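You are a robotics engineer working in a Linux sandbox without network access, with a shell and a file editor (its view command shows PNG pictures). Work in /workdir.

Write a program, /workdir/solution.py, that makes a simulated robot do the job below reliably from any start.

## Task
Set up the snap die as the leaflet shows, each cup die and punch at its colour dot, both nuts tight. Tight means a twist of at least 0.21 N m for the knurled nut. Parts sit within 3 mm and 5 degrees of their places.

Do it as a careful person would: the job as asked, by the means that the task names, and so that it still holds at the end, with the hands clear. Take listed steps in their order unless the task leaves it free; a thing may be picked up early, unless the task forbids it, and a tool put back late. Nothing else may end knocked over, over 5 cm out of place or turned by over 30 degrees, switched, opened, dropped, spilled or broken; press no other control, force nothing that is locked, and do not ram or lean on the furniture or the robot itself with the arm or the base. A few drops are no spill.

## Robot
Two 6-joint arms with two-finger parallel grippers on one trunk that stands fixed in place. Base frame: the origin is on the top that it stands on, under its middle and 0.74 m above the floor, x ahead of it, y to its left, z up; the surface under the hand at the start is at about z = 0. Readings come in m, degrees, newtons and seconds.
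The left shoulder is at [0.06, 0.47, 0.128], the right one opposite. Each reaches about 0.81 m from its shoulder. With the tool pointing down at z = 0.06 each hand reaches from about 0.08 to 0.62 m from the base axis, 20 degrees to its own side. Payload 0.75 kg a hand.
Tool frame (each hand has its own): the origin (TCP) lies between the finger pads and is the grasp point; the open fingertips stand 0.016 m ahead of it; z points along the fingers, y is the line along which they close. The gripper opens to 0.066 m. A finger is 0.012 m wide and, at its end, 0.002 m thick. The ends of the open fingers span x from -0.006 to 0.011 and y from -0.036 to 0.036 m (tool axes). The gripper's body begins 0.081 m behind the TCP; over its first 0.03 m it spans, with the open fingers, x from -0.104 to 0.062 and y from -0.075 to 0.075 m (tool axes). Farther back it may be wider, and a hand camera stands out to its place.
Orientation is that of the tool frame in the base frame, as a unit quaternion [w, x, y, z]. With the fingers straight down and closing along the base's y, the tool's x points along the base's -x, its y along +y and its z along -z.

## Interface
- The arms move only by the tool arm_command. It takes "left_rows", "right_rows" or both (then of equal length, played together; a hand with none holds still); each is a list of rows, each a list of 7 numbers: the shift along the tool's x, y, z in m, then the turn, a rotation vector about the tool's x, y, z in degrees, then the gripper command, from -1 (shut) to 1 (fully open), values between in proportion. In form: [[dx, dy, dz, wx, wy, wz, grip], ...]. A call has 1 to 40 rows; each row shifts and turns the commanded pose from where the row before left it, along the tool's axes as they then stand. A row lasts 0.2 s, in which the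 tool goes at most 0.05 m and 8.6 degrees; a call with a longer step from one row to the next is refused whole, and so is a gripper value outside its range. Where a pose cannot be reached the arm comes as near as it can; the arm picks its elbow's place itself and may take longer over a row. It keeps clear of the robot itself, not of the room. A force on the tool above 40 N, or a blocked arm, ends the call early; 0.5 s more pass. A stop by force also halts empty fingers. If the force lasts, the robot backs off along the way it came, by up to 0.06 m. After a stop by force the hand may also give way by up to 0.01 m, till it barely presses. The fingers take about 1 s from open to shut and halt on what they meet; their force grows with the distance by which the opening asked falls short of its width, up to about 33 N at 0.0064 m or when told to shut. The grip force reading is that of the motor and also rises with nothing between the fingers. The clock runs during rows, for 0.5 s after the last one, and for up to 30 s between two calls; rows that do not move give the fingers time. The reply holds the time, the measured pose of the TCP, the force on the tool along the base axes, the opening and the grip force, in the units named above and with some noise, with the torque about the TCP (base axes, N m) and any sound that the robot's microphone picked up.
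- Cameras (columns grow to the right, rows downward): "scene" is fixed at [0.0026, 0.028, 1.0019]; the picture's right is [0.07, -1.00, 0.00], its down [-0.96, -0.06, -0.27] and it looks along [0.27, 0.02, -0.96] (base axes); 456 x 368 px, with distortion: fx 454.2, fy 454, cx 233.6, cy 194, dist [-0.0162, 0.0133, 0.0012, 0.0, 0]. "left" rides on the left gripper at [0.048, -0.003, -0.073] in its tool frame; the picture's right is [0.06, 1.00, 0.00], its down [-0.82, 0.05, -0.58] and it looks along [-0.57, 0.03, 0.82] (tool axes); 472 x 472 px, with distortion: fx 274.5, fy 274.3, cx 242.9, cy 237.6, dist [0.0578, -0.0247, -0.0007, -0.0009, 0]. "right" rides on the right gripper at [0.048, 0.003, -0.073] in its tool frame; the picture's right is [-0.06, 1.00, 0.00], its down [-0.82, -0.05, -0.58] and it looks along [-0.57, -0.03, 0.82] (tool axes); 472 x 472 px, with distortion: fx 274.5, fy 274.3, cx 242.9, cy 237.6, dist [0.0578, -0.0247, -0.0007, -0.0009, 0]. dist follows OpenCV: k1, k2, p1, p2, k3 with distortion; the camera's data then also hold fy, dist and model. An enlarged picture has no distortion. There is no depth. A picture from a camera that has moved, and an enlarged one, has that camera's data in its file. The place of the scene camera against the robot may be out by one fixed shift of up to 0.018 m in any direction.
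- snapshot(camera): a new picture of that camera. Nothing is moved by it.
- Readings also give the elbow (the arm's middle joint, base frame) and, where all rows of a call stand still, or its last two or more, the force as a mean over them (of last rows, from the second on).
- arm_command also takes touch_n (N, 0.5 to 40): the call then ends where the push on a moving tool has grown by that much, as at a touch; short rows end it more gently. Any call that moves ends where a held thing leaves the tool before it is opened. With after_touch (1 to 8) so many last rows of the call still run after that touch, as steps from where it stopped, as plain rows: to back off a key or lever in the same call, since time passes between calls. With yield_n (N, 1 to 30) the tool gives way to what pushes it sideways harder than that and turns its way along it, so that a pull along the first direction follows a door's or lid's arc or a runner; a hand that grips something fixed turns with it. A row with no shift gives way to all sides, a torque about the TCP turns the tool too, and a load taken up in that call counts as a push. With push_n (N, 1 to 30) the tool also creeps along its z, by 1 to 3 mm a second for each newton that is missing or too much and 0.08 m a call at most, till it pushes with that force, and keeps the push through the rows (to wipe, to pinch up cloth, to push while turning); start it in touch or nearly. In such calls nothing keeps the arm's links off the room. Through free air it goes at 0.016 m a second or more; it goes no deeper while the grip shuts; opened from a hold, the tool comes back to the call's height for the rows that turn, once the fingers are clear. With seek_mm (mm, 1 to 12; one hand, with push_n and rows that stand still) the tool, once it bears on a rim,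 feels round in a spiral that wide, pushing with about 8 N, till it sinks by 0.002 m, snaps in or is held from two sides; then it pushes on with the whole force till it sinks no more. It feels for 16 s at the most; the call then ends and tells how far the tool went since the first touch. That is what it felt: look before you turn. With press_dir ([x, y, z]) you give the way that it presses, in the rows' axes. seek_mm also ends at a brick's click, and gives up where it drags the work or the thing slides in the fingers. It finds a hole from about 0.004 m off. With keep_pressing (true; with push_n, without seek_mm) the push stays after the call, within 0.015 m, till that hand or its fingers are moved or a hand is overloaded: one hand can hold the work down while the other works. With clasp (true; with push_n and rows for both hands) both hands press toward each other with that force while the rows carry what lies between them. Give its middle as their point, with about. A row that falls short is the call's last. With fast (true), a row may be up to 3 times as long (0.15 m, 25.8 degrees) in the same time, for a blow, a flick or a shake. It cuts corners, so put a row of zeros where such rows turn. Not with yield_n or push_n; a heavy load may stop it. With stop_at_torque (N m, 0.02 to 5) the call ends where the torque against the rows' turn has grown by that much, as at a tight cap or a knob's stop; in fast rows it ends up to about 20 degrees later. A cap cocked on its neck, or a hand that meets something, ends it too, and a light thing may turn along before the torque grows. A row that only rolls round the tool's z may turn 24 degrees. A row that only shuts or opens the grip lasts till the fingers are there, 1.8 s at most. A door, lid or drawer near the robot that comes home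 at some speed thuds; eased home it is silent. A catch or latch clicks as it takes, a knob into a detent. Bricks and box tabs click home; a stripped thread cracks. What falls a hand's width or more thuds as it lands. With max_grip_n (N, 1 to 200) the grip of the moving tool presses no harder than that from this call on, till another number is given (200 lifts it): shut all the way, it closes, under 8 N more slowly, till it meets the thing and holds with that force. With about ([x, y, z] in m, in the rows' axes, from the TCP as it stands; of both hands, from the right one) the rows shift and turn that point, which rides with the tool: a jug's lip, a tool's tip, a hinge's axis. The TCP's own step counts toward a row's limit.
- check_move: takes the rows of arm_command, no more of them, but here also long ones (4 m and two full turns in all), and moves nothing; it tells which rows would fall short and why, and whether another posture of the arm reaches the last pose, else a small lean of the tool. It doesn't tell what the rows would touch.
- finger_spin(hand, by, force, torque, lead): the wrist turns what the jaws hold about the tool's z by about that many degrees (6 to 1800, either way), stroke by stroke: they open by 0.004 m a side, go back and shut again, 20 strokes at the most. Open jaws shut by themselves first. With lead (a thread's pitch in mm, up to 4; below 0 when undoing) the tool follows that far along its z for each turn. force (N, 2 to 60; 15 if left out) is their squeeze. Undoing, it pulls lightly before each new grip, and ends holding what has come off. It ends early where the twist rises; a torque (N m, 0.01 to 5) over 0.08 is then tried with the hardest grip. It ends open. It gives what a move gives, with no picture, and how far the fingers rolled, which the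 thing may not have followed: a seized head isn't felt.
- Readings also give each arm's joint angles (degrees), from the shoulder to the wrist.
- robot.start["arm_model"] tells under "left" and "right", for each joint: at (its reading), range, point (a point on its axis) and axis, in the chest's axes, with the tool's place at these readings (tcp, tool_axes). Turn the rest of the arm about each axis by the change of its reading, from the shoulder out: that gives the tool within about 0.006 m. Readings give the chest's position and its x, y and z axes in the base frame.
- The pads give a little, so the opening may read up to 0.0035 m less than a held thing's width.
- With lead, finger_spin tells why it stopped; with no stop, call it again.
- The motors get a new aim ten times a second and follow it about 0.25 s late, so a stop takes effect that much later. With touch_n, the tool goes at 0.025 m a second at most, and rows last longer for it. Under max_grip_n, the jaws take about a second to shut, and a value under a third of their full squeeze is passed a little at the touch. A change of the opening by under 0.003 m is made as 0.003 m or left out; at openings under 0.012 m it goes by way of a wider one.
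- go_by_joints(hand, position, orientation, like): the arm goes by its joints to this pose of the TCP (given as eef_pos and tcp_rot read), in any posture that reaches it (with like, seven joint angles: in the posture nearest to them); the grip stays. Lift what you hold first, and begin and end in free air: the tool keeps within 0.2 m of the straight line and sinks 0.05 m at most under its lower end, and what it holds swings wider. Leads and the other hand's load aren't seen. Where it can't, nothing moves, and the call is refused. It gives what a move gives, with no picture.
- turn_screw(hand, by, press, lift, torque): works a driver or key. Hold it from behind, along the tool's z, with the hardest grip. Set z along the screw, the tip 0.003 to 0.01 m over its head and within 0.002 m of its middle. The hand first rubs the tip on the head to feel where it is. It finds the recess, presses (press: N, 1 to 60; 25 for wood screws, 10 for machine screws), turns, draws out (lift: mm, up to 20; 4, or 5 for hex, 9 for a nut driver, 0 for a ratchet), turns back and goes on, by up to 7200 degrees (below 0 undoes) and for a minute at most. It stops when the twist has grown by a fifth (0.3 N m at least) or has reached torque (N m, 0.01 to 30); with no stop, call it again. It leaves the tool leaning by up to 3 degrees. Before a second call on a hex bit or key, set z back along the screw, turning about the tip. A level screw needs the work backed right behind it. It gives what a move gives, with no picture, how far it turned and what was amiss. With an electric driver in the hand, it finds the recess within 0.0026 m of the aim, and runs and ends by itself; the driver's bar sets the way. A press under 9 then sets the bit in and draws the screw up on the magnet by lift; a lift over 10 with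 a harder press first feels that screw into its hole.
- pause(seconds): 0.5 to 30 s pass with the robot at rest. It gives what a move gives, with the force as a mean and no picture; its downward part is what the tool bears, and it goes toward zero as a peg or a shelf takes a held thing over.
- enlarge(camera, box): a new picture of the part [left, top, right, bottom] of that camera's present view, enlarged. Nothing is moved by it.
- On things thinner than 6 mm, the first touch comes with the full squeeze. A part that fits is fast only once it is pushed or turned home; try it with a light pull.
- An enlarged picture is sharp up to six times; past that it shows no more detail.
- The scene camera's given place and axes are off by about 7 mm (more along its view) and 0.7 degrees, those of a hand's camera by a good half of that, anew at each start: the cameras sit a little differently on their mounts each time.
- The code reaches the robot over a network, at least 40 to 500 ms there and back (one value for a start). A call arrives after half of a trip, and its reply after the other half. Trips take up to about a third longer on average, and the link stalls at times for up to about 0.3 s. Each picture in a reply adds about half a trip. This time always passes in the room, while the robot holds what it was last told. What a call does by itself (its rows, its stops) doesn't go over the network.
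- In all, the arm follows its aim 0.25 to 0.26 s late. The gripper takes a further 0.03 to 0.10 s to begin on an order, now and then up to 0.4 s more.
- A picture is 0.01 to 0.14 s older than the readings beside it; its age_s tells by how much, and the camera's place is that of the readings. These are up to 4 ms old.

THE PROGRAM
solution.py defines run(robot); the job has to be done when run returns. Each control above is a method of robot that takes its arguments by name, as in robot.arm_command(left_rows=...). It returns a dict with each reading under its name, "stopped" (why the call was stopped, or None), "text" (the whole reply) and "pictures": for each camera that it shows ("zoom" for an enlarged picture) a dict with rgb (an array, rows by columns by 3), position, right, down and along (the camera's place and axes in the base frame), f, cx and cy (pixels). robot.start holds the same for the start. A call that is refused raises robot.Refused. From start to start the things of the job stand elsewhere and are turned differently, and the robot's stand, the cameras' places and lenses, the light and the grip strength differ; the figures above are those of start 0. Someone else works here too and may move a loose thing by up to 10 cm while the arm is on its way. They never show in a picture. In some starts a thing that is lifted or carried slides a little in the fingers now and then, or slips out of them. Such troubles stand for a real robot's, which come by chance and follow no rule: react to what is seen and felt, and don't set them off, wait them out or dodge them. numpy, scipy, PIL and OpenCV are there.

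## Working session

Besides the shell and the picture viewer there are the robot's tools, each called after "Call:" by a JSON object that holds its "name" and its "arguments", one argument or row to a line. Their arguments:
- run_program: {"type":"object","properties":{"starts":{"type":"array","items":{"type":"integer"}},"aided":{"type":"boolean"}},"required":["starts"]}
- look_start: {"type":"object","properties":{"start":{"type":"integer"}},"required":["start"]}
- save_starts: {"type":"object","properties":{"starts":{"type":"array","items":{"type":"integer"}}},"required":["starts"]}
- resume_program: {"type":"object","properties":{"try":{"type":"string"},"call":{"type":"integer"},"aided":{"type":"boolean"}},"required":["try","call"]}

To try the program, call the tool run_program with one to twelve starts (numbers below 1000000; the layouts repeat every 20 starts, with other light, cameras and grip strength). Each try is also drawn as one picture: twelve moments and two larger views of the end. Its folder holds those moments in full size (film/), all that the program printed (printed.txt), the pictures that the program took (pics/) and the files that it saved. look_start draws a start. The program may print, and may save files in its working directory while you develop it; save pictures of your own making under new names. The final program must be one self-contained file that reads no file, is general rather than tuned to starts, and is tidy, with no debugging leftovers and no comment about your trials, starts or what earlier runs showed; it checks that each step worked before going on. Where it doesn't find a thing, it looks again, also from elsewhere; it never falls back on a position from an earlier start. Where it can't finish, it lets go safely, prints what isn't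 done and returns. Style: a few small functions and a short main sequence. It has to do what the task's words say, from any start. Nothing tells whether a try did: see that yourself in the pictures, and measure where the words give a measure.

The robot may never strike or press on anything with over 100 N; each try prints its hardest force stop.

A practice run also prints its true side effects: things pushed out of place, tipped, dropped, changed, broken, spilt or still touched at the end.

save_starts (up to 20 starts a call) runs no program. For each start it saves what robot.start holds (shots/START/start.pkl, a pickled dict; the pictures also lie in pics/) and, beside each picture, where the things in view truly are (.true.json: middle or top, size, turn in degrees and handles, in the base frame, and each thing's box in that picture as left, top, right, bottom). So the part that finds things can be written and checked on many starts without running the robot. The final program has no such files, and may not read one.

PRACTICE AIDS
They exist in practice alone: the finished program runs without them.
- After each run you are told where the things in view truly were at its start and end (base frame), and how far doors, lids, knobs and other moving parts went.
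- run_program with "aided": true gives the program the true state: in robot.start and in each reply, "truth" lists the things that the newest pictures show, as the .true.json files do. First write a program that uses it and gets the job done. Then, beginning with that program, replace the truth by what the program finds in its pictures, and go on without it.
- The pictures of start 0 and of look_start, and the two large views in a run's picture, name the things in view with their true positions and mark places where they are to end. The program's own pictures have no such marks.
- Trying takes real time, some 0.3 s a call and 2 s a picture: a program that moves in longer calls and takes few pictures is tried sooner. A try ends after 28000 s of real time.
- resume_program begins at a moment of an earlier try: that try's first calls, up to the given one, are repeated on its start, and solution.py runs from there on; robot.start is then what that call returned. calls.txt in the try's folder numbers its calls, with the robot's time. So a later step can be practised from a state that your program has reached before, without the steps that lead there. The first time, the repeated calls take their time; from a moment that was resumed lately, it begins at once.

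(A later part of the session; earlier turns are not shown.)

```bash
cd /workdir && cat src/h_job.py
```

```text
# ---------------------------------------------------------------- handling a part

NUT_GRIP_HEIGHT = 22
# Twists as the wrist reads them, with about 0.05 N m of its own friction: what will do, and what is aimed at.
TIGHT_ENOUGH, FULLY_TIGHT = .29, .36


def close_views(bench, arm, part, tool, jaws):
    """Views of the part from behind and above the hold at tool, one after the other."""
    for back, up, swing in ((35, 45, 0), (35, 55, 50), (35, 55, -50), (35, 90, 0), (0, 45, 0), (0, 90, 40)):
        pose = moved(tool, np.r_[back * tool[:2, 0], up, 0, 0, 0])
        pose = shift(*tool[:3, 3]) @ turn(z=swing) @ shift(*-tool[:3, 3]) @ pose
        if arm.strain(pose) < np.inf and bench.clearance([shift(z=z) @ pose for z in (0, 25, 50)], jaws) > 6:
            bench.go(arm, pose, jaws)
            yield arm.view_of(arm.picture())


def inspect(bench, arm, part, tool):
    """Takes a close look at the part; if it isn't there, sees whether it lies nearby."""
    views = []
    for view in close_views(bench, arm, part, tool, FULL_OPENING):
        views.append(bench.covered(view, part))
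        kept = track(view, part, 10)
        others = [other for other in sightings([view], part, part.middle(), 45) if bench.has_room(part, other.pose)]
        found = max([kept._replace(score=kept.score + .06)] + others, key=lambda sighting: sighting.score)
        note("inspect", found.score, kept.score, truth_error(bench, part, settled(view, part, found.pose))); shot(view, part, found.pose, "inspect")  #D
        if found.score > .55:
            part.pose = settled(view, part, found.pose)
            return
        if len(views) == 3 or len(views) == 2 and found.score < .25:
            break
    bench.mistakes.append((part.name, part.middle()))
    part.pose = None
    bench.find(views)
    raise Trouble("it is not where it was")


def pick_up(bench, arm, part, hold):
    part.bad_holds.append(hold.tool)
    bench.go(arm, shift(z=24) @ hold.tool, hold.jaws)
    view = bench.covered(arm.view_of(arm.picture()), part)
    found = track(view, part, 6)
    note("track", found.score, truth_error(bench, part, settled(view, part, found.pose))); shot(view, part, found.pose, "track")  #D
    if found.score > .45:
        part.pose = settled(view, part, found.pose)
    elif found.score < .2:
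        raise Trouble("it is not under the hand")
    change = shift(*part.middle() - part.middle(hold.pose)) if part.body.round else part.pose @ inv(hold.pose)
    tool, pose = change @ hold.tool, change @ hold.pose
    arm.reach(shift(z=14) @ tool, (3, 0, 12), 1.2)
    arm.line(shift(z=1) @ tool, 6, touch_n=12)
    note("grasp", gap(arm.pose(), tool))  #D
    if gap(arm.pose(), tool)[2] < -2:
        arm.line(shift(z=gap(arm.pose(), tool)[2] - .5) @ arm.pose(), 3, touch_n=10)
        note("grasp", gap(arm.pose(), tool))  #D
    if gap(arm.pose(), tool)[2] < -3.5:
        raise Trouble("the fingers met something")
    grasp = inv(arm.pose()) @ pose
    centred = (inv(tool) @ pose @ shift(z=part.grip_level))[:3, :3], apply(grasp, (0, 0, part.grip_level)) * (1, 0, 1)
    arm.set_jaws(0)
    if not arm.fits_jaws(part):
        arm.set_jaws(hold.jaws)
        raise Trouble("the grip missed")
    arm.held, part.pose, part.bad_holds, part.doubts = part, None, [], 0
    arm.grasp = arm.first_grasp = pose_of(*centred) @ shift(z=-part.grip_level)
    arm.line(shift(z=30) @ arm.pose(), 10)
    note("lifted", arm.opening, amounts_of(arm.grasp)[:3])  #D
    arm.check_grip()


def measure_grasp(arm, view):
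    """Sees how the held part sits between the fingers: as it was taken, slid down, or swung."""
    part, tool = arm.held, arm.pose()
    taken = tool @ arm.first_grasp
    pinch = pose_of(hand_pose((0, 0, 0), np.degrees(np.arctan2(-tool[0, 1], tool[1, 1])))[:3, :3],
                    apply(taken, (0, 0, part.grip_level)))
    fits = []
    for swing, slide in [(0, slide) for slide in range(-6, 17, 3)] + list(product((-24, -16, -8, 8, 16, 24), (-5, 0, 5))):
        if part.body.round or abs(swing) < 10:
            start = pinch @ motion((0, 0, slide, 0, swing, 0)) @ inv(pinch) @ taken
            doubt = np.array((1, .3, 1.2, .5, 1.2, .5) if part.body.round else (1.5, .3, 2, part.width / 15, 3, .7))
            fit = fit_edges([view], part.solids, start, doubt * np.where(swing, (2, 1, 1, 1, 3, 1), 1), (5, 3, 2, 2), pinch)
            overlap = match_paint(view, part, fit.pose, 0).overlap if part.body.round else 1
            fits.append(fit._replace(merit=fit.merit * overlap ** 2 * (.8 if swing else .9 if slide else 1)))
    fit = max(fits, key=lambda fit: fit.merit)
    note("inhand", fit.share, fit.merit, amounts_of(inv(pinch) @ fit.pose @ inv(taken) @ pinch)); shot(view, part, fit.pose, "inhand")  #D
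    keep_case(arm, view)  #D
    if fit.share > .3:
        arm.grasp = inv(tool) @ fit.pose


def held_at(arm, attitude, place):
    """The tool's pose that has the held part at this place, in this attitude."""
    return pose_of(attitude[:3, :3], place) @ inv(arm.grasp)


def foot_level(arm):
    return arm.held.bottom(arm.pose() @ arm.grasp)


def line_up(bench, arm, attitude, place):
    """Brings the held part over a place on the die, by sight."""
    def goal(up=0, back=0):
        return bench.base @ held_at(arm, attitude, place + (-back, 0, up))

    if arm.held.kind == "punch plate":
        arm.travel(goal(20, 55))
        bench.take_bearings(arm, arm.view_of(arm.picture()))
    arm.travel(goal(12))
    for _ in range(4):
        view = arm.view_of(arm.picture())
        measure_grasp(arm, view)
        bench.take_bearings(arm, view)
        error = gap(arm.pose() @ arm.grasp, goal() @ arm.grasp)
        note("lineup", error, truth_held(bench, arm))  #D
        if norm(error * (1, 1, .25, .5, .5, .7)) < 1.1:
            break
        if error[2] > 4 or norm(error[3:]) > 4:
            arm.approach(goal(10))
        arm.reach(goal(), arm.grasp[:3, 3])
        arm.check_grip()


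def lower(arm, level, force):
    """Moves straight down till the held part's foot is at the level or touches something."""
    arm.line(shift(z=level - foot_level(arm)) @ arm.pose(), 5, touch_n=force)
    note("lower", arm.reply["stopped"] is not None, (arm.pose() @ arm.grasp)[:3, 3], np.array(arm.reply[arm.side + "_wrist_force"]))  #D
    arm.check_grip()


def let_go(arm):
    part = arm.held
    part.pose, arm.held = arm.pose() @ arm.grasp, None
    arm.set_jaws(part.width + RELEASE_SPARE)
    arm.line(shift(z=30) @ arm.pose(), 15)


def insert(bench, arm, attitude, seat):
    """Lowers the held part onto its seat; tells whether it went on. Where it meets a rim it looks and tries again,
    later a little to one side."""
    part = arm.held
    for x, y in [(0, 0)] * 3 + [(1, 0), (-1, 0), (0, 1), (0, -1), (1.3, 1.3), (-1.3, -1.3), (-1.3, 1.3), (1.3, -1.3)]:
        line_up(bench, arm, attitude, np.array([seat[0] + x, seat[1] + y, part.entry_level + 5]))
        lower(arm, bench.base[2, 3] + part.release_level, 8)
        if part.caught_level - 2 < foot_level(arm) < part.entry_level - 4:
            lower(arm, bench.base[2, 3] + part.release_level, 10)
        if foot_level(arm) <= part.caught_level:
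            return True
    return False


def set_down(arm, goal):
    arm.travel(shift(z=25) @ goal @ inv(arm.grasp))
    measure_grasp(arm, arm.view_of(arm.picture()))
    arm.reach(shift(z=7) @ goal @ inv(arm.grasp), within=1)
    lower(arm, arm.held.bottom(goal) - 4, 6)
    let_go(arm)


def sits_at(part, pose, place, across, up):
    """Whether the part at pose is that near to its place, either way round."""
    ends = np.outer((1, -1), (0, 0, 6) if part.body.round else (0, .7 * part.body.half[1], 0)) + part.body.middle
    seen, meant = apply(pose, ends), apply(place, ends)
    errors = [seen - meant] + [seen - meant[::-1]] * (part.kind not in ("cup die", "punch", "nut"))
    return any(norm(error[:, :2], axis=1).max() < across and abs(error[:, 2]).max() < up for error in errors)


def is_seated(bench, arm, part, seat):
    """Looks whether the part sits at its seat, all the way down. If not, its pose is what was seen of it."""
    above = pose_of(arm.pose()[:3, :3], apply(bench.base, seat + (0, 0, part.grip_level + 12)))
    # A spring's coils make its height hard to see, and polished brass may be lost in the glare.
    leeway, votes = (8 if part.kind == "spring" else 3) + part.doubts, .5 * (part.kind == "nut")
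    part.pose = None
    for view in islice(close_views(bench, arm, part, above, arm.jaws), 4):
        bench.take_bearings(arm, copy.deepcopy(view))
        bench.covered(view, part)
        place = bench.base @ shift(*seat)
        fit = max((fit_edges([view], part.solids, shift(z=up) @ place, (.4, .4, 3, .7, .7, .7)) for up in (0, 4, 8, 14)),
                  key=lambda fit: fit.merit - .2 * norm(fit.pose[:3, 3] - place[:3, 3]))
        found = rate([view], part, fit)
        note("seated", fit.share, found.score, gap(place, fit.pose), truth_error(bench, part, place)); shot(view, part, fit.pose, "seated")  #D
        if found.score + fit.share > .8:
            part.pose, votes = fit.pose, votes + (1 if sits_at(part, fit.pose, place, 2.5, leeway) else -1)
        if not -1.5 < votes < 1:
            break
    part.doubts += votes <= 0
    return votes > 0


def grip_nut(arm, nut, over, wrist, aside=0):
    """Turns the open hand to this wrist angle and takes a fresh grip on the nut. The jaws centre the hand on it,
    which corrects over, the pose above its post."""
    arm.set_jaws(nut.width + PICK_SPARE)
    arm.roll(wrist - arm.angles[5])
    goal = over @ turn(z=arm.angles[5] - arm.angles_for(over)[5]) @ shift(x=-aside)
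    arm.reach(goal, within=1.1, in_height=2)
    arm.relax()
    arm.set_jaws(0)
    note("  grip", gap(arm.pose(), goal)[:3], arm.opening, arm.reply[arm.side + "_gripper_force"], arm.twist, nut_truth(arm))  #D
    if not arm.fits_jaws(nut):
        raise Trouble("the grip missed it on its post")
    over[:2, 3] += .6 * goal[:2, 1] * apply(inv(goal), arm.pose()[:3, 3])[1]


def runs_freely(arm, nut, over):
    """Gives the nut one long stroke; tells whether it went all the way without the twist rising."""
    grip_nut(arm, nut, over, -150)
    free = arm.roll(300, stop_at_torque=.12)
    note("stroke", arm.angles[5] + 150, free, gap(arm.pose(), over)[:3], arm.opening, arm.twist, nut_truth(arm))  #D
    return free


def twist_nut(arm, nut, over, wrist):
    """Twists the nut a few degrees at a time; returns the highest twist."""
    grip_nut(arm, nut, over, wrist, aside=2)
    twists = [0]
    while len(twists) < 14 and max(twists) < FULLY_TIGHT and not TIGHT_ENOUGH < max(twists) > twists[-1] + .06:
        arm.roll(3)
        twists.append(arm.twist)
    note("twist", np.array(twists) * 100, gap(arm.pose(), over)[:3], nut_truth(arm))  #D
    return max(twists)


def tighten(bench, nut, seat):
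    """Runs the nut down and twists it till it is fully tight, or tight enough in two grips; returns the arm."""
    def pose_for(arm):
        pose = bench.base @ hand_pose(np.add(seat, (0, 0, NUT_GRIP_HEIGHT)), 0)
        return pose @ turn(z=-arm.angles_for(pose)[5])

    arm = min(bench.arms, key=lambda arm: arm.strain(pose_for(arm)))
    bench.go(arm, shift(z=25) @ pose_for(arm), nut.width + PICK_SPARE)
    bench.take_bearings(arm, arm.view_of(arm.picture()))
    over, proofs = pose_for(arm), 0
    arm.reach(over, within=1.1, in_height=2)
    try:
        for count in range(18):
            if proofs or not runs_freely(arm, nut, over):
                twist = twist_nut(arm, nut, over, (-60, 20)[count % 2])
                proofs += (twist > TIGHT_ENOUGH) + (twist >= FULLY_TIGHT)
            if proofs >= 2:
                return arm
        raise Trouble("it did not get tight")
    finally:
        arm.set_jaws(nut.width + PICK_SPARE)
        arm.line(shift(z=30) @ arm.pose(), 15)


def carry(bench, part, seat):
    """Takes the part one move nearer to its seat; returns the arm that has put it on, if one has."""
    move = plan(bench.arms, part, bench.base @ shift(*seat), bench.things(part))
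    if not move.arm:
        raise Trouble("there is no way to take it and bring it to its place")
    arm = move.arm
    note("move", arm.side, move.to_seat, move.cost, move.pick.tool[:3, 3], move.pick.tool[2, :3], move.place.tool[:3, 3], move.place.tool[2, :3])  #D
    goal = pose_of((move.place.tool @ inv(move.pick.tool) @ move.pick.pose)[:3, :3], move.place.pose[:3, 3])
    pick_up(bench, arm, part, move.pick)
    if not move.to_seat:
        return set_down(arm, goal)
    if not insert(bench, arm, inv(bench.base) @ goal, seat):
        set_down(arm, move.pick.pose)
        raise Trouble("it did not go in")
    let_go(arm)
    return arm


def attempt(bench, part, seat):
    """Looks at the part and does the next thing that it needs; tells whether it sits right now."""
    move = plan(bench.arms, part, bench.base @ shift(*seat), bench.things(part))
    arm = move.arm or bench.arms[int(part.middle()[1] < 0)]
    inspect(bench, arm, part, move.pick.tool if move.arm else hand_pose(part.middle() + (0, 0, 20), -60 * arm.sign))
    if not sits_at(part, part.pose, bench.base @ shift(*seat), 3.5, 12 if part.kind == "nut" else 2.5):
        arm = carry(bench, part, seat)
    if arm and part.kind == "nut":
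        arm = tighten(bench, part, seat)
    if arm and not is_seated(bench, arm, part, seat):
        raise Trouble("it does not sit right")
    return arm is not None


def free_hands(bench):
    """After a trouble: notes where a part was lost, and puts down what a hand still holds."""
    for arm in bench.arms:
        if arm.held and arm.fits_jaws(arm.held):
            arm.line(shift(z=-foot_level(arm)) @ arm.pose(), 5, touch_n=6)
            let_go(arm)
        elif arm.held:
            arm.held.last_place, arm.held = arm.pose()[:3, 3], None


def install(bench, part, x, y):
    seat = np.array([x, y, part.seat_level], float)
    for _ in range(12):
        if part.pose is None:
            bench.search(part)
        try:
            part.last_place = part.middle()
            note("==", part.name, part.last_place)  #D
            if attempt(bench, part, seat):
                bench.loose.remove(part)
                bench.fitted[part] = seat
                return
        except Trouble as trouble:
            print(f"{part.name}: {trouble}")
            note("TROUBLE", trouble)  #D
            free_hands(bench)
    raise Trouble(f"the {part.name} could not be put in its place")


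def stages(bench):
    """The leaflet's steps in their order, each a part with its place: those under the plate, then the rest."""
    def parts(kind):
        return sorted((part for part in bench.loose if part.kind == kind),
                      key=lambda part: 0 if part.pose is None else -part.pose[1, 3])

    return ([(part, DIE_X, bench.dots[part.colour]) for part in parts("cup die")]
            + [(parts("edge guide")[0], PIN_X, 0)]
            + [(part, DIE_X, y) for part, y in zip(parts("spring"), POST_YS)],
            [(parts("punch plate")[0], DIE_X, 0)]
            + [(part, DIE_X, bench.dots[part.colour]) for part in parts("punch")]
            + [(part, DIE_X, y) for part, y in zip(parts("nut"), POST_YS)])


def build(bench, steps):
    """Installs the parts in order, looks the die over and puts back what has come out."""
    for _ in range(3):
        for part, x, y in steps:
            if part.kind == DEV.get("stop"): raise Trouble("dev stop")  #D
            if part.kind not in DEV.get("only", part.kind): bench.fitted.setdefault(part, np.array([0, 0, -500.])); continue  #D
            if part not in bench.fitted:
                install(bench, part, x, y)
        bench.check_die()
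        if all(part in bench.fitted for part, _, _ in steps):
            return
    raise Trouble("a part does not stay in its place")


def run(robot):
    try: return run_(watch(robot))  #D
    except Exception: note("CRASH", traceback.format_exc()); print("CRASH", traceback.format_exc()[-300:]); return  #D
    finally: finish()  #D
def run_(robot):  #D
    bench = Bench(robot)
    DEV["bench"] = bench  #D
    try:
        bench.survey()
        for steps in stages(bench):
            build(bench, steps)
    except Trouble as trouble:
        print(f"Stopped: {trouble}.")
    for arm in bench.arms:
        bench.park(arm)
    print(f"Not in place: {', '.join(part.name for part in bench.loose)}." if bench.loose else "The snap die is set up.")
```

```bash
cd /workdir && cat src/e_arm.py src/f_plan.py
```

```text
# ---------------------------------------------------------------- the arm

FULL_OPENING, CRUISING_HEIGHT = 66, 126
ARM_FROM_TRUNK, HAND_FROM_TRUNK = 110, 42

# Friction keeps each joint behind its command by its play; the shoulder's play and sag grow with the reach.
PLAY, SHOULDER_PLAY, SHOULDER_SAG = np.array([.13, .45, .45, .15, .28, .15]), .0017, -.003
LEAST_REVERSAL = np.array([.03, .08, .06, .08, .08, .1])
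# For exact work each joint backs off by this much and creeps in again, always from the same side.
BACK_OFF = np.array([.35, .8, .6, -.5, -.7, .6])
# A joint that comes to rest off its goal has its command trimmed. What exceeds this is an error of the aim.
LARGEST_TRIM = np.array([.3, 1, .5, .4, .5, .5])


class Trouble(Exception):
    """A step has not worked out."""


def hand_points(opening):
    """Points on the fingers and the hand's body in the tool frame, and the room that each should keep."""
    points = []
    for z in (16, 10, 3, -5, -15, -27, -40, -55, -70):
        back = min(16 - z, 68)
        xs = np.linspace(min(-3, -1.5 - .34 * back), max(9, 8.1 + .22 * back), 3 if z > -20 else 5)
        points += product(xs, np.outer((1, -1), opening / 2 + np.array([.05 * back, 2.4 + .4 * back])).ravel(), [z])
    points += product(np.linspace(-25, 25, 6), np.linspace(-76, 76, 16), [-81])
    points += product((-25, 0, 25), np.linspace(-76, 76, 13), [-108])
    points += product((42, 53, 64), (-12, 0, 12), (-74, -96))
    points += product((-104, -82, -60), (-25, 0, 25), (-105, -150))
    points += product((-40, 40), (-40, 0, 40), (-140, -180, -220))
    points = np.array(points)
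    return points, np.clip((10 - points[:, 2]) * .08, 0, 7)


OPEN_HAND = hand_points(FULL_OPENING)[0]


def camera_pose(picture):
    axes = np.array([picture[name] for name in ("right", "down", "along")]).T
    return pose_of(Rotation.from_matrix(axes).as_matrix(), 1000 * np.array(picture["position"]))


class Arm:
    """One arm with its hand and camera. Poses given to it and by it are true ones, in the world frame;
    its readings and its aim, the pose last commanded, are in the base frame."""

    def __init__(self, robot, side):
        self.robot, self.side, self.sign = robot, side, 1 if side == "left" else -1
        self.shoulder = 1000 * np.add(robot.start["arm_model"][side]["point"][1], robot.start["chest position"])
        self.calibration = Calibration(self.shoulder)
        self.take_in(robot.start)
        self.ways, self.trim = np.zeros(6), np.zeros(6)
        self.aim = self.reading_at(self.angles + self.lead(self.angles) / 2)
        self.mount, self.white = inv(self.reading) @ camera_pose(robot.start["pictures"][side]), 1
        self.jaws, self.held, self.grasp, self.first_grasp = FULL_OPENING, None, None, None

    def take_in(self, reply):
        axes = Rotation.from_quat(np.roll(reply[f"{self.side}_tcp_rot"], -1)).as_matrix()
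        self.reading = pose_of(axes, 1000 * np.array(reply[f"{self.side}_eef_pos"]))
        self.angles = joints_for(self.shoulder, self.reading)
        self.opening, self.twist = 1000 * reply[f"{self.side}_grip_width"], reply[f"{self.side}_ft_torque"][2]
        self.reply = reply  #D

    def pose(self):
        return self.calibration.true_pose(self.reading)

    def angles_for(self, pose):
        return joints_for(self.shoulder, self.calibration.reading_for(pose))

    def reading_at(self, angles):
        return links_for(self.shoulder, angles)[-1]

    def strain(self, pose):
        """How awkward the pose is for this arm: 0 when easy, infinite when out of reach."""
        reading = self.calibration.rough_reading(pose)
        angles, wrist = joints_for(self.shoulder, reading), apply(reading, (0, 0, -HAND))
        from_trunk = min(norm(np.linspace(self.shoulder[:2], wrist[:2], 16), axis=1).min() - ARM_FROM_TRUNK,
                         norm(apply(reading, OPEN_HAND)[:, :2], axis=1).min() - HAND_FROM_TRUNK)
        spare = np.r_[np.minimum(angles - JOINT_LOW, JOINT_HIGH - angles), from_trunk]
        return np.inf if spare.min() < 0 else (ramp(spare, np.array([20, 12, 35, 50, 12, 30, 30]), 0) ** 2).sum()

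    def send(self, steps, **options):
        """Plays the steps and keeps track of the aim; tells whether they ran to their end."""
        grip = 2 * self.jaws / FULL_OPENING - 1
        for some in (steps[first:first + 40] for first in range(0, len(steps), 40)):
            rows = [[*map(float, np.r_[step[:3] / 1000, step[3:], grip])] for step in some]
            reply = self.robot.arm_command(**{f"{self.side}_rows": rows}, **options)
            self.take_in(reply)
            *starts, self.aim = accumulate(map(motion, some), np.matmul, initial=self.aim)
            if reply["stopped"] or "out of reach" in reply["text"]:
                touch = re.search(r"row (\d+).*row's line", str(reply["stopped"]))
                row = min(int(touch[1]), len(some)) - 1 if touch else None
                self.aim = self.reading if row is None else nearest_on(starts[row], some[row], self.reading)
                self.ways = np.zeros(6)
                return False
        return True

    def lead(self, angles):
        """How far each joint's command has to run ahead of it."""
        shoulder = np.eye(6)[1] * norm((self.reading_at(angles)[:3, 3] - self.shoulder)[:2])
        return self.trim + SHOULDER_SAG * shoulder + self.ways * (PLAY + SHOULDER_PLAY * shoulder)

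    def follow(self, *legs, **options):
        """Follows the legs, each a list of joint angles. Where a joint reverses, its command leaps the play."""
        last, furthest, commands = self.angles, self.angles, []
        for leg in legs:
            for index, angles in enumerate(leg):
                ways = np.where(abs(angles - furthest) > LEAST_REVERSAL, np.sign(angles - furthest), self.ways)
                furthest = np.where((angles - furthest) * ways > 0, angles, furthest)
                leap, self.ways = index == 0 and (ways != self.ways).any(), ways
                commands += [place + self.lead(place) for place in [last] * int(leap) + [angles]]
                last = angles
        aims = [self.aim]
        for command in commands:
            aims += between(aims[-1], self.reading_at(command), 48, 8.3)
        return self.send([amounts_of(inv(a) @ b) for a, b in zip(aims, aims[1:])], **options)

    def leg(self, start, end, stride=25):
        """The joint angles along the straight line between two sets of them."""
        return [joints_for(self.shoulder, reading)
                for reading in between(self.reading_at(start), self.reading_at(end), stride, 7)]

    def line(self, goal, stride=25, **options):
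        return self.follow(self.leg(self.angles, self.angles_for(goal), stride), **options)

    def approach(self, goal, *legs, learning=.5):
        """Goes along the legs and creeps up to the goal, in free air; learns from where the joints come to rest."""
        end = self.angles_for(goal)
        creep = np.linspace(end - BACK_OFF, end, 7)
        if not self.follow(*legs, self.leg(legs[-1][-1] if legs else self.angles, creep[0]), creep[1:]):
            self.check_grip()
            raise Trouble("the arm was stopped on its way")
        trim = self.trim + learning * np.clip(end - self.angles, -1.5, 1.5)
        self.trim = np.clip(trim, -LARGEST_TRIM, LARGEST_TRIM)
        self.aim = self.reading_at(end + self.trim) @ inv(self.reading_at(end + trim)) @ self.aim

    def reach(self, goal, point=(0, 0, 0), within=.8, in_height=3):
        """Brings the tool, and above all this point of it, to the goal."""
        for learning in (.6, .5, .4, .3):
            error = gap(self.pose() @ shift(*point), goal @ shift(*point))
            note("  reach", error, self.trim, quiet=True)  #D
            if norm(error * (1, 1, within / in_height, .5, .5, .7)) < within:
                break
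            self.approach(goal, learning=learning)

    def relax(self):
        """Puts each joint's command in the middle of its play, so that the arm presses on nothing and stays put."""
        self.ways = np.zeros(6)
        self.follow([self.angles])

    def lowest(self, pose):
        points = np.vstack([OPEN_HAND, apply(self.grasp, self.held.points)]) if self.held else OPEN_HAND
        return apply(pose, points)[:, 2].min()

    def raised(self, pose):
        """The pose moved straight up toward the cruising height, as far as the arm reaches."""
        for rise in np.arange(CRUISING_HEIGHT - self.lowest(pose), 0, -8):
            if self.strain(shift(z=rise) @ pose) < np.inf:
                return shift(z=rise) @ pose
        return pose

    def travel(self, goal, jaws=None):
        """Rises, sets the jaws, goes over everything by the joints and comes down to the goal."""
        if jaws not in (None, self.jaws):
            if self.lowest(self.pose()) < CRUISING_HEIGHT - 10:
                self.line(self.raised(self.pose()), 35)
            self.jaws = jaws
        first, last = (self.angles_for(self.raised(pose)) for pose in (self.pose(), goal))
        over = np.linspace(first, last, 30)
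        for angles in over:
            reading = self.reading_at(angles)
            missing = max(0, CRUISING_HEIGHT - self.lowest(self.calibration.true_pose(reading)))
            angles[1] -= np.degrees(missing / norm((reading[:3, 3] - self.shoulder)[:2]))
        poses = [self.reading_at(angles) for angles in over]
        legs = [amounts_of(inv(a) @ b) for a, b in zip(poses, poses[1:])]
        marks = np.cumsum([0] + [max(norm(leg[:3]) / (30 if self.held else 40), norm(leg[3:]) / 7.5, 1e-6) for leg in legs])
        stops = np.linspace(0, marks[-1], int(marks[-1]) + 2)[1:]
        self.approach(goal, self.leg(self.angles, over[0], 30),
                      np.array([np.interp(stops, marks, column) for column in over.T]).T, learning=.8)

    def roll(self, angle, stride=23.9, **options):
        """Turns the wrist's last joint alone."""
        count, self.ways[5] = int(abs(angle) / stride) + 1, np.sign(angle)
        return self.send([np.r_[np.zeros(5), angle / count]] * count, **options)

    def set_jaws(self, opening):
        self.jaws = opening
        self.send([np.zeros(6)])

    def fits_jaws(self, part):
        return part.width - 5 < self.opening < part.width + 6

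    def check_grip(self):
        if self.held and not self.fits_jaws(self.held):
            raise Trouble("it slipped out of the fingers")

    def picture(self):
        picture = self.robot.snapshot(camera=self.side)["pictures"][self.side]
        return dict(picture, reading=self.reading, opening=self.opening)

    def view_of(self, picture):
        tool = self.calibration.true_pose(picture["reading"])
        view = View(picture, tool @ self.mount, self.white)
        view.mask_fingers(tool, picture["opening"])
        return view


# ---------------------------------------------------------------- choosing grips

PICK_SPARE, RELEASE_SPARE, LEAST_SPARE = 14, 10, 7
Hold = namedtuple("Hold", "cost tool pose jaws")
Move = namedtuple("Move", "cost arm pick place to_seat")


def grips_on(part):
    """Tool poses in the part's frame, each under a name; grips of one name sit alike in the hand."""
    pinch, pitches = shift(x=-3, z=-12), np.arange(-180, 180, 7.5)
    if part.body.round:
        sides = [(0, turn(z=spin)) for spin in range(0, 360, 10)]
    else:
        rolls = {"edge guide": (0, 90), "punch plate": (0, 15, -15)}[part.kind]
        sides = [((roll, spin), turn(y=roll) @ turn(z=spin)) for roll in rolls for spin in (90, -90)]
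    return ([(name, pitch) for name, _ in sides for pitch in pitches],
            np.array([shift(z=part.grip_level) @ side @ turn(y=180 - pitch) @ pinch
                      for _, side in sides for pitch in pitches]))


def holds_at(arm, part, pose, things, rise, spares):
    """The best hold under each grip's name for this arm on the part at pose. The hand has to reach it and the
    rise above it, and to be clear of the things on its way down, with the jaws wider than the part by a spare."""
    names, grips = grips_on(part)
    facing, options, holds = arm.reading[:3, 1], [], {}
    for name, tool in zip(names, pose @ grips):
        if tool[2, 2] < (-.62 if tool[2, 3] < 50 else -.35) and abs(tool[2, 1]) < .45:
            tool = shift(z=min(3, 5 * abs(tool[2, 0]))) @ tool
            cost = max(arm.strain(tool), arm.strain(shift(z=rise) @ tool))
            cost += 5 * (1 + tool[2, 2]) + 4 * tool[2, 1] ** 2 + 3 * max(0, tool[2, 0]) + .05 * (1 - tool[:3, 1] @ facing)
            cost += 1.5 * sum(norm(gap(tool, bad)) < 25 for bad in part.bad_holds)
            options += [(cost + 2 * rank, name, tool, spare) for rank, spare in enumerate(spares)]
    hands = {spare: hand_points(part.width + spare) for spare in spares}
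    for cost, name, tool, spare in sorted(options, key=lambda option: option[0]):
        if cost < (holds[name].cost if name in holds else np.inf):
            points, room = hands[spare]
            cloud = apply(tool, points) + np.outer((0, 14, 30, 55, 85), (0, 0, 1))[:, None]
            if (cloud[0, :, 2] - room - floor_under(cloud[0])).min() > 0:
                clear = (distances(things, cloud) - room).min()
                cost += 3 * ramp(clear, 7, -3) ** 2 + 3 * (clear < 0)
                if clear > -3 and cost < (holds[name].cost if name in holds else np.inf):
                    holds[name] = Hold(cost, tool, pose, part.width + spare)
    return holds


def best_holds(tables):
    """Joins tables of holds, keeping the best under each name."""
    return dict(sorted((entry for table in tables for entry in table.items()), key=lambda entry: -entry[1].cost))


def seat_holds(arm, part, seat, things):
    ways = [np.eye(4)] if part.body.round else [np.eye(4), turn(z=180)]
    if part.kind in ("spring", "edge guide"):
        ways += [part.tilted(way, y=180) for way in ways]
    rise = part.entry_level - part.seat_level + 15
    released = shift(z=5 if part.release_level > part.seat_level else 3) @ seat
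    holds = best_holds(holds_at(arm, part, released @ way, things, rise, [RELEASE_SPARE]) for way in ways)
    return {(side, pitch): hold._replace(cost=hold.cost + 4 * ramp(180 - slant(hold.tool), 25, 45))
            for (side, pitch), hold in holds.items() if not (part.kind == "punch plate" and side[0])}


def resting_places(part, things):
    """Free places on the board to put the part down on, in each of the ways that could help."""
    headings = [turn(z=yaw) for yaw in range(0, 360, 45)]
    if part.body.round:
        lying = [heading @ turn(y=83 if part.kind == "punch" else 90) for heading in headings]
        attitudes = [np.eye(4)] + (lying if slant(part.pose) > 45 else [])
    elif 45 < slant(part.pose) < 135:
        attitudes = [yaw @ way for yaw in headings for way in (turn(x=90), turn(x=-90), turn(y=90), turn(y=-90), np.eye(4))]
    else:
        upper = turn(y=180 * (slant(part.pose) > 90))
        attitudes = [yaw @ turn(y=roll) @ upper for yaw in headings
                     for roll in (0, 15, -15)[:3 if abs(part.pose[2, 0]) > .14 else 1]]
    for attitude, side in product(attitudes, (-120, 0, 120)):
        poses = [shift(x, y, BOARD_TOP - part.bottom(attitude)) @ shift(*-part.middle(attitude)[:2])
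                 @ attitude for x in (-100, -80, -60, 75) for y in range(side - 45, side + 46, 15)]
        clear = distances(things, np.array([apply(pose, part.points) for pose in poses])).min(1)
        merit = np.minimum(clear, 38) - [abs(pose[1, 3] - side) * .1 + abs(pose[0, 3] + 85) * .03 for pose in poses]
        if clear[merit.argmax()] > 14:
            yield poses[merit.argmax()]


def cheapest(starts, ends, extra, to_seat):
    """The cheapest move of one arm with one grip from a table of holds to another."""
    return min((Move(hold.cost + ends[arm][name].cost + extra, arm, hold, ends[arm][name], to_seat)
                for arm in starts for name, hold in starts[arm].items() if name in ends[arm]),
               key=lambda move: move.cost, default=Move(np.inf, None, None, None, False))


def plan(arms, part, seat, things):
    """The next move toward the seat: straight there, or by way of a place where the part can be taken anew."""
    def holds(pose, *spares):
        return {arm: holds_at(arm, part, pose, things, 35, (PICK_SPARE, *spares)) for arm in arms}

    here, seats = holds(part.pose, LEAST_SPARE), {arm: seat_holds(arm, part, seat, things) for arm in arms}
    moves = [cheapest(here, seats, 0, True)]
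    if moves[0].cost > 2.5:
        stops = [holds(pose) for pose in resting_places(part, things)]
        onward = [cheapest(stop, seats, 0, True).cost for stop in stops]
        onward = [min([cost] + [cheapest(stop, other, 2.5 + rest, False).cost for other, rest in zip(stops, onward)])
                  for stop, cost in zip(stops, onward)]
        moves += [cheapest(here, stop, 2.5 + rest, False) for stop, rest in zip(stops, onward)]
    return min(moves, key=lambda move: move.cost)
```

```bash
cd /workdir && cat src/g_bench.py; cat jolt.py; cat lg.sh; python jolt.py 'runs/027_*'
```

```text
# ---------------------------------------------------------------- looking at the bench

# Places (x, y, z, heading, lean) of the left hand; the right hand takes their mirror images.
PARKING = (-90, 370, 200, -30, 0)
BOLSTER_LOOKS = [(-45, 130, 200, -55, 0), (50, 90, 160, -130, 0), (-10, 70, 150, -80, 10), (10, 70, 150, -10, -10)]
SURVEY_LOOKS = [(-140, 100, 210, 0, -15), (-140, 220, 170, -100, -15), (60, 300, 170, -60, -15),
                (-40, 260, 170, 0, -10), (-100, 300, 170, 20, -15), (-40, 320, 170, -130, 0)]
FURTHER_LOOKS = [(-150, 300, 190, 0, 0), (-170, 330, 170, -100, 0), (80, 220, 170, -150, 0), (60, 140, 170, -20, 0),
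                 (-120, 120, 170, -140, 0), (-190, 200, 190, -40, 0)]
DIE_LOOK = (-125, 70, 165, -15, 0)
COLOURS = ("red", "yellow", "green")


class Bench:
    """What is known of the scene: the die as far as it is built, its pose, the loose parts and the arms."""

    def __init__(self, robot):
        self.arms = [Arm(robot, side) for side in ("left", "right")]
        self.base, self.parked, self.dots, self.fitted, self.mistakes = np.eye(4), set(), {}, {}, []
        self.loose = ([Part("punch plate", "dark"), Part("edge guide", "yellow")]
                      + [Part("spring", "blue") for _ in POST_YS] + [Part("punch", colour) for colour in COLOURS]
                      + [Part("nut", "yellow") for _ in POST_YS] + [Part("cup die", colour) for colour in COLOURS])

    @property
    def die(self):
        return BOLSTER + [solid.shifted(seat) for part, seat in self.fitted.items() for solid in part.solids]

    def loose_things(self, but=None):
        return [(part.solids, part.pose) for part in self.loose if part is not but and part.pose is not None]

    def things(self, but=None):
        return SURROUNDINGS + [(HOLDERS, np.eye(4)), (self.die, self.base)] + self.loose_things(but)

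    def has_room(self, part, pose):
        """Whether no other part is known to be where this one would be."""
        others = self.loose_things(part) + [(other.solids, self.base @ shift(*seat)) for other, seat in self.fitted.items()]
        return distances(others, part.middle(pose)[None])[0] > 3

    def trust(self, part, pose):
        """Less than 1 where a closer look has shown before that such a part is not there."""
        return .6 ** sum(name == part.name and norm(place - part.middle(pose)) < 15 for name, place in self.mistakes)

    def covered(self, view, but=None):
        for solids, pose in self.things(but):
            view.cover(solids, pose)
        return view

    def clearance(self, poses, jaws):
        points, room = hand_points(jaws)
        return (distances(self.things(), np.array([apply(pose, points) for pose in poses])) - room).min()

    def go(self, arm, goal, jaws):
        """Moves the empty hand: straight if that is short and clear, else over everything."""
        self.make_way_for(arm)
        path = between(arm.pose(), goal, 10, 5)
        if len(path) < 12 and self.clearance(path, max(jaws, arm.jaws)) > 2 and max(map(arm.strain, path)) < np.inf:
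            arm.jaws = jaws
            arm.approach(goal)
        else:
            arm.travel(goal, jaws)

    def visit(self, arm, goal):
        """Goes to a pose high above everything; tells whether the hand got there."""
        for _ in range(2):
            try:
                arm.travel(goal, FULL_OPENING)
                return True
            except Trouble as trouble:
                print(f"{arm.side} arm: {trouble}")
        return False

    def park(self, arm):
        if arm not in self.parked and self.visit(arm, mirrored(arm, PARKING)):
            self.parked.add(arm)

    def make_way_for(self, arm):
        self.park(self.arms[arm.side == "left"])
        self.parked.discard(arm)

    def picture_from(self, arm, goal):
        self.make_way_for(arm)
        self.visit(arm, goal)
        return arm.picture()

    def learn_from(self, arm, picture, search=False):
        """Improves the arm's calibration if the picture shows enough of the die."""
        view = arm.view_of(picture)
        fits = [fit_edges([view], self.die, np.eye(4), np.repeat((5, 1.5), 3))] + ([search_bolster(view)] if search else [])
        fit = max(fits, key=lambda fit: fit.merit)
        note("learn", arm.side, fit.share, fit.merit, amounts_of(fit.pose), quiet=True)  #D
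        if fit.share > .45 and fit.merit > 40:
            arm.calibration.learn(picture["reading"], inv(fit.pose) @ view.camera @ inv(arm.mount), fit.information)

    def calibrate(self, arm):
        """Looks at the bolster from several sides; returns the pictures."""
        pictures = []
        for spot in BOLSTER_LOOKS + FURTHER_LOOKS[3:]:
            if len(arm.calibration.sightings) < len(BOLSTER_LOOKS):
                pictures.append(self.picture_from(arm, mirrored(arm, spot)))
                self.learn_from(arm, pictures[-1], search=True)
        if len(arm.calibration.sightings) < 3:
            raise Trouble("the bolster was not found")
        arm.mount = fit_fingers(pictures, arm.mount, arm.opening)
        arm.calibration.sightings.clear()
        for picture in pictures:
            self.learn_from(arm, picture, search=True)
        grey = np.array(list(product((10, 15, 35), (-60, -20, 0, 20, 60), [BOLSTER_TOP])), float)
        shades = np.vstack([sample(view.rgb, view.pixels(grey)[None])[0][view.shows(grey)]
                            for view in map(arm.view_of, pictures)])
        arm.white = np.median(shades / shades.mean(1, keepdims=True), 0)
        return pictures

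    def take_bearings(self, arm, view):
        """Refits the die's pose, for it is loose and may creep; tells whether the view shows enough of it."""
        for solids, pose in self.loose_things() + ([(arm.held.solids, arm.pose() @ arm.grasp)] if arm.held else []):
            view.cover(solids, pose)
        starts = [np.eye(4), shift(x=3), shift(x=-3), shift(y=3), shift(y=-3), turn(z=3), turn(z=-3)]
        level = shift(z=-self.base[2, 3]) @ self.base
        fit = max((fit_edges([view], self.die, level @ start, (2, 2, 1, .05, .05, 1)) for start in starts),
                  key=lambda fit: fit.merit - 2 * norm(amounts_of(inv(self.base) @ fit.pose)))
        note("die", fit.share, fit.merit, amounts_of(fit.pose)); shot(view, self.die, fit.pose, "die")  #D
        if fit.share > .4 and fit.merit > 15:
            self.base = shift(*fit.pose[:3, 3]) @ turn(z=amounts_of(fit.pose)[5])
        return fit.share > .4 and fit.merit > 15

    def read_dots(self, views):
        """Gives each colour the hole whose dot shows it."""
        votes = {colour: sum(view.paint_at(colour, view.pixels(DOTS)[None])[0] * view.shows(DOTS)
                             for view in views) for colour in COLOURS}
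        order = max(permutations(range(3)), key=lambda order: sum(votes[c][i] for c, i in zip(COLOURS, order)))
        self.dots = {colour: DIE_YS[index] for colour, index in zip(COLOURS, order)}

    def find(self, views, least_overlap=.33):
        """Gives poses to the missing parts that the views show, the surest first."""
        missing = [part for part in self.loose if part.pose is None]
        views = [self.covered(view) for view in views]
        kinds = {part.name: part for part in missing}
        found = [(score * self.trust(part, pose), pose, name)
                 for name, part in kinds.items() for score, pose in sightings(views, part)]
        for score, pose, name in sorted(found, key=lambda entry: -entry[0]):
            part = next((part for part in missing if part.name == name and part.pose is None), None)
            if part and score > .33 and self.has_room(part, pose) and overlap_in(views, part, pose) > least_overlap:
                part.pose = pose
                for view in views:
                    view.cover(part.solids, pose, 2, 30)
                note("find", name, score, truth_error(self, part, pose), quiet=True)  #D

    def survey(self):
        """Calibrates both arms, reads the colour dots and finds the parts."""
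        pictures = []
        for arm in self.arms:
            taken = self.calibrate(arm)
            for spot in SURVEY_LOOKS:
                taken.append(self.picture_from(arm, mirrored(arm, spot)))
                self.learn_from(arm, taken[-1])
            pictures += [(arm, picture) for picture in taken]
        views = [arm.view_of(picture) for arm, picture in pictures]
        self.read_dots(views)
        self.find(views)

    def check_die(self):
        """Looks at the die with both hands; a small part that has left its place counts as loose again."""
        views = []
        for arm in sorted(self.arms, key=lambda arm: arm in self.parked):
            views.append(arm.view_of(self.picture_from(arm, mirrored(arm, DIE_LOOK))))
            self.take_bearings(arm, copy.deepcopy(views[-1]))
        for part, seat in list(self.fitted.items()):
            del self.fitted[part]
            pose = self.base @ shift(*seat)
            matches = [match_paint(self.covered(copy.deepcopy(view)), part, pose, 3) for view in views]
            note("check", part.name, *[np.array([m.overlap, m.shown]) * 100 for m in matches], truth_error(self, part, pose))  #D
            overlap = max((match.overlap for match in matches if match.shown > .35), default=1)
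            if overlap < .3 and part.kind not in ("punch plate", "nut"):
                part.pose = pose
                self.loose.append(part)
            else:
                self.fitted[part] = seat

    def search(self, part):
        """Looks for a part that is not where it was: around its last place, then all over."""
        arms = sorted(self.arms, key=lambda arm: -arm.sign * part.last_place[1])
        near = [shift(*part.last_place[:2], 170) @ turn(z=heading) @ shift(x=-back) @ hand_pose((0, 0, 0), 0, -10)
                for heading, back in product((0, -70, 70, 140, -140), (10, 60))]
        rounds = [(arm, sorted((pose for pose in near if arm.strain(pose) < 1.5 and self.clearance([pose], FULL_OPENING) > 8),
                               key=arm.strain)[:6:2]) for arm in arms]
        rounds += [(arm, [mirrored(arm, spot) for spot in spots]) for arm, spots in
                   product(arms, (SURVEY_LOOKS + BOLSTER_LOOKS[:2], FURTHER_LOOKS + BOLSTER_LOOKS[2:]))]
        for least_overlap, (arm, poses) in product((.33, .1), rounds):
            if part.pose is None:
                self.find([arm.view_of(self.picture_from(arm, pose)) for pose in poses], least_overlap)
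        if part.pose is None:
            raise Trouble(f"the {part.name} was not found")


def mirrored(arm, spot):
    x, y, z, heading, lean = spot
    return hand_pose((x, y * arm.sign, z), heading * arm.sign, lean)


# jolt.py pattern : calls at which seated cups or punches turn or shift
import sys,glob,pickle,numpy as np,re
def T(r):
    t=r.get('truth'); return (t['things'] if isinstance(t,dict) else t) or []
for d in sorted(glob.glob(sys.argv[1])):
    try: start,calls=pickle.load(open(d+'/calls.pkl','rb'))
    except Exception: continue
    if not T(start): continue
    log=[(int(l.split('/')[0]),l.strip()) for l in open(d+'/log.txt') if re.match(r'\d+/',l)]
    B=[np.array(t['centre'])*[1000,1000,0] for t in T(start) if t['name']=='die bolster'][0]
    last={}; out=[]
    for i,(n,k,r) in enumerate(calls):
        ch=[]
        for t in T(r):
            c=np.array(t['centre'])*1000-B
            if t['name']=='cup die' and abs(c[0]+8)<8 and abs(c[1])<45 and c[2]<41:
                key=int(round(c[1]/34)); now=np.r_[c,t['yaw'],t['tilt']]
                if key in last and last[key][1]==i-1 and last[key][0][2]<34:
                    dy=(now[3]-last[key][0][3]+180)%360-180
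                    if abs(dy)>3 or now[4]>3: ch.append('%d:%d/t%d'%(key,dy,now[4]))
                last[key]=(now,i)
        if ch:
            stage=[l for c,l in log if c<=i and ' == ' in l][-1].split('== ')[1].split(' [')[0]
            s='left' if 'left_rows' in k else 'right'; R=np.array(k.get(s+'_rows',[[0]*7]))
            out.append('  %d %s %s rows%d roll%.0f grip%.1f %s'%(i+1,stage,ch,len(R),R[:,5].sum(),R[0,6],[a for a in k if 'rows' not in a]))
    print(d); print('\n'.join(out[:12])) if out else 0
#!/bin/bash
# lg.sh run_start [from to] [regex]
awk -F/ -v a=${2:-0} -v b=${3:-9999} '$1>=a && $1<=b' runs/$1/log.txt | grep -v -E ' learn |  reach|>> None stops so far: [0-9]*, the hardest at [0-9]* N$' | grep -E "${4:-.}" | sed 's/stopped in row \([0-9]*\) ([a-z]* hand)/row\1/g; s/; the commanded pose is now the measured one//g; s/the left tool went since the first touch//; s/the right tool went since the first touch//; s/-0\.0\b/0/g; s/\b0\.0\b/0/g' | cut -c1-${W:-140}
runs/027_start100
  295 red punch ['0:-28/t28', '-1:-9/t6'] rows1 roll0 grip-0.0 []
runs/027_start108
runs/027_start114
runs/027_start80
runs/027_start82
runs/027_start85
runs/027_start88
runs/027_start89
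runs/027_start91
runs/027_start95
runs/027_start96
runs/027_start98
```

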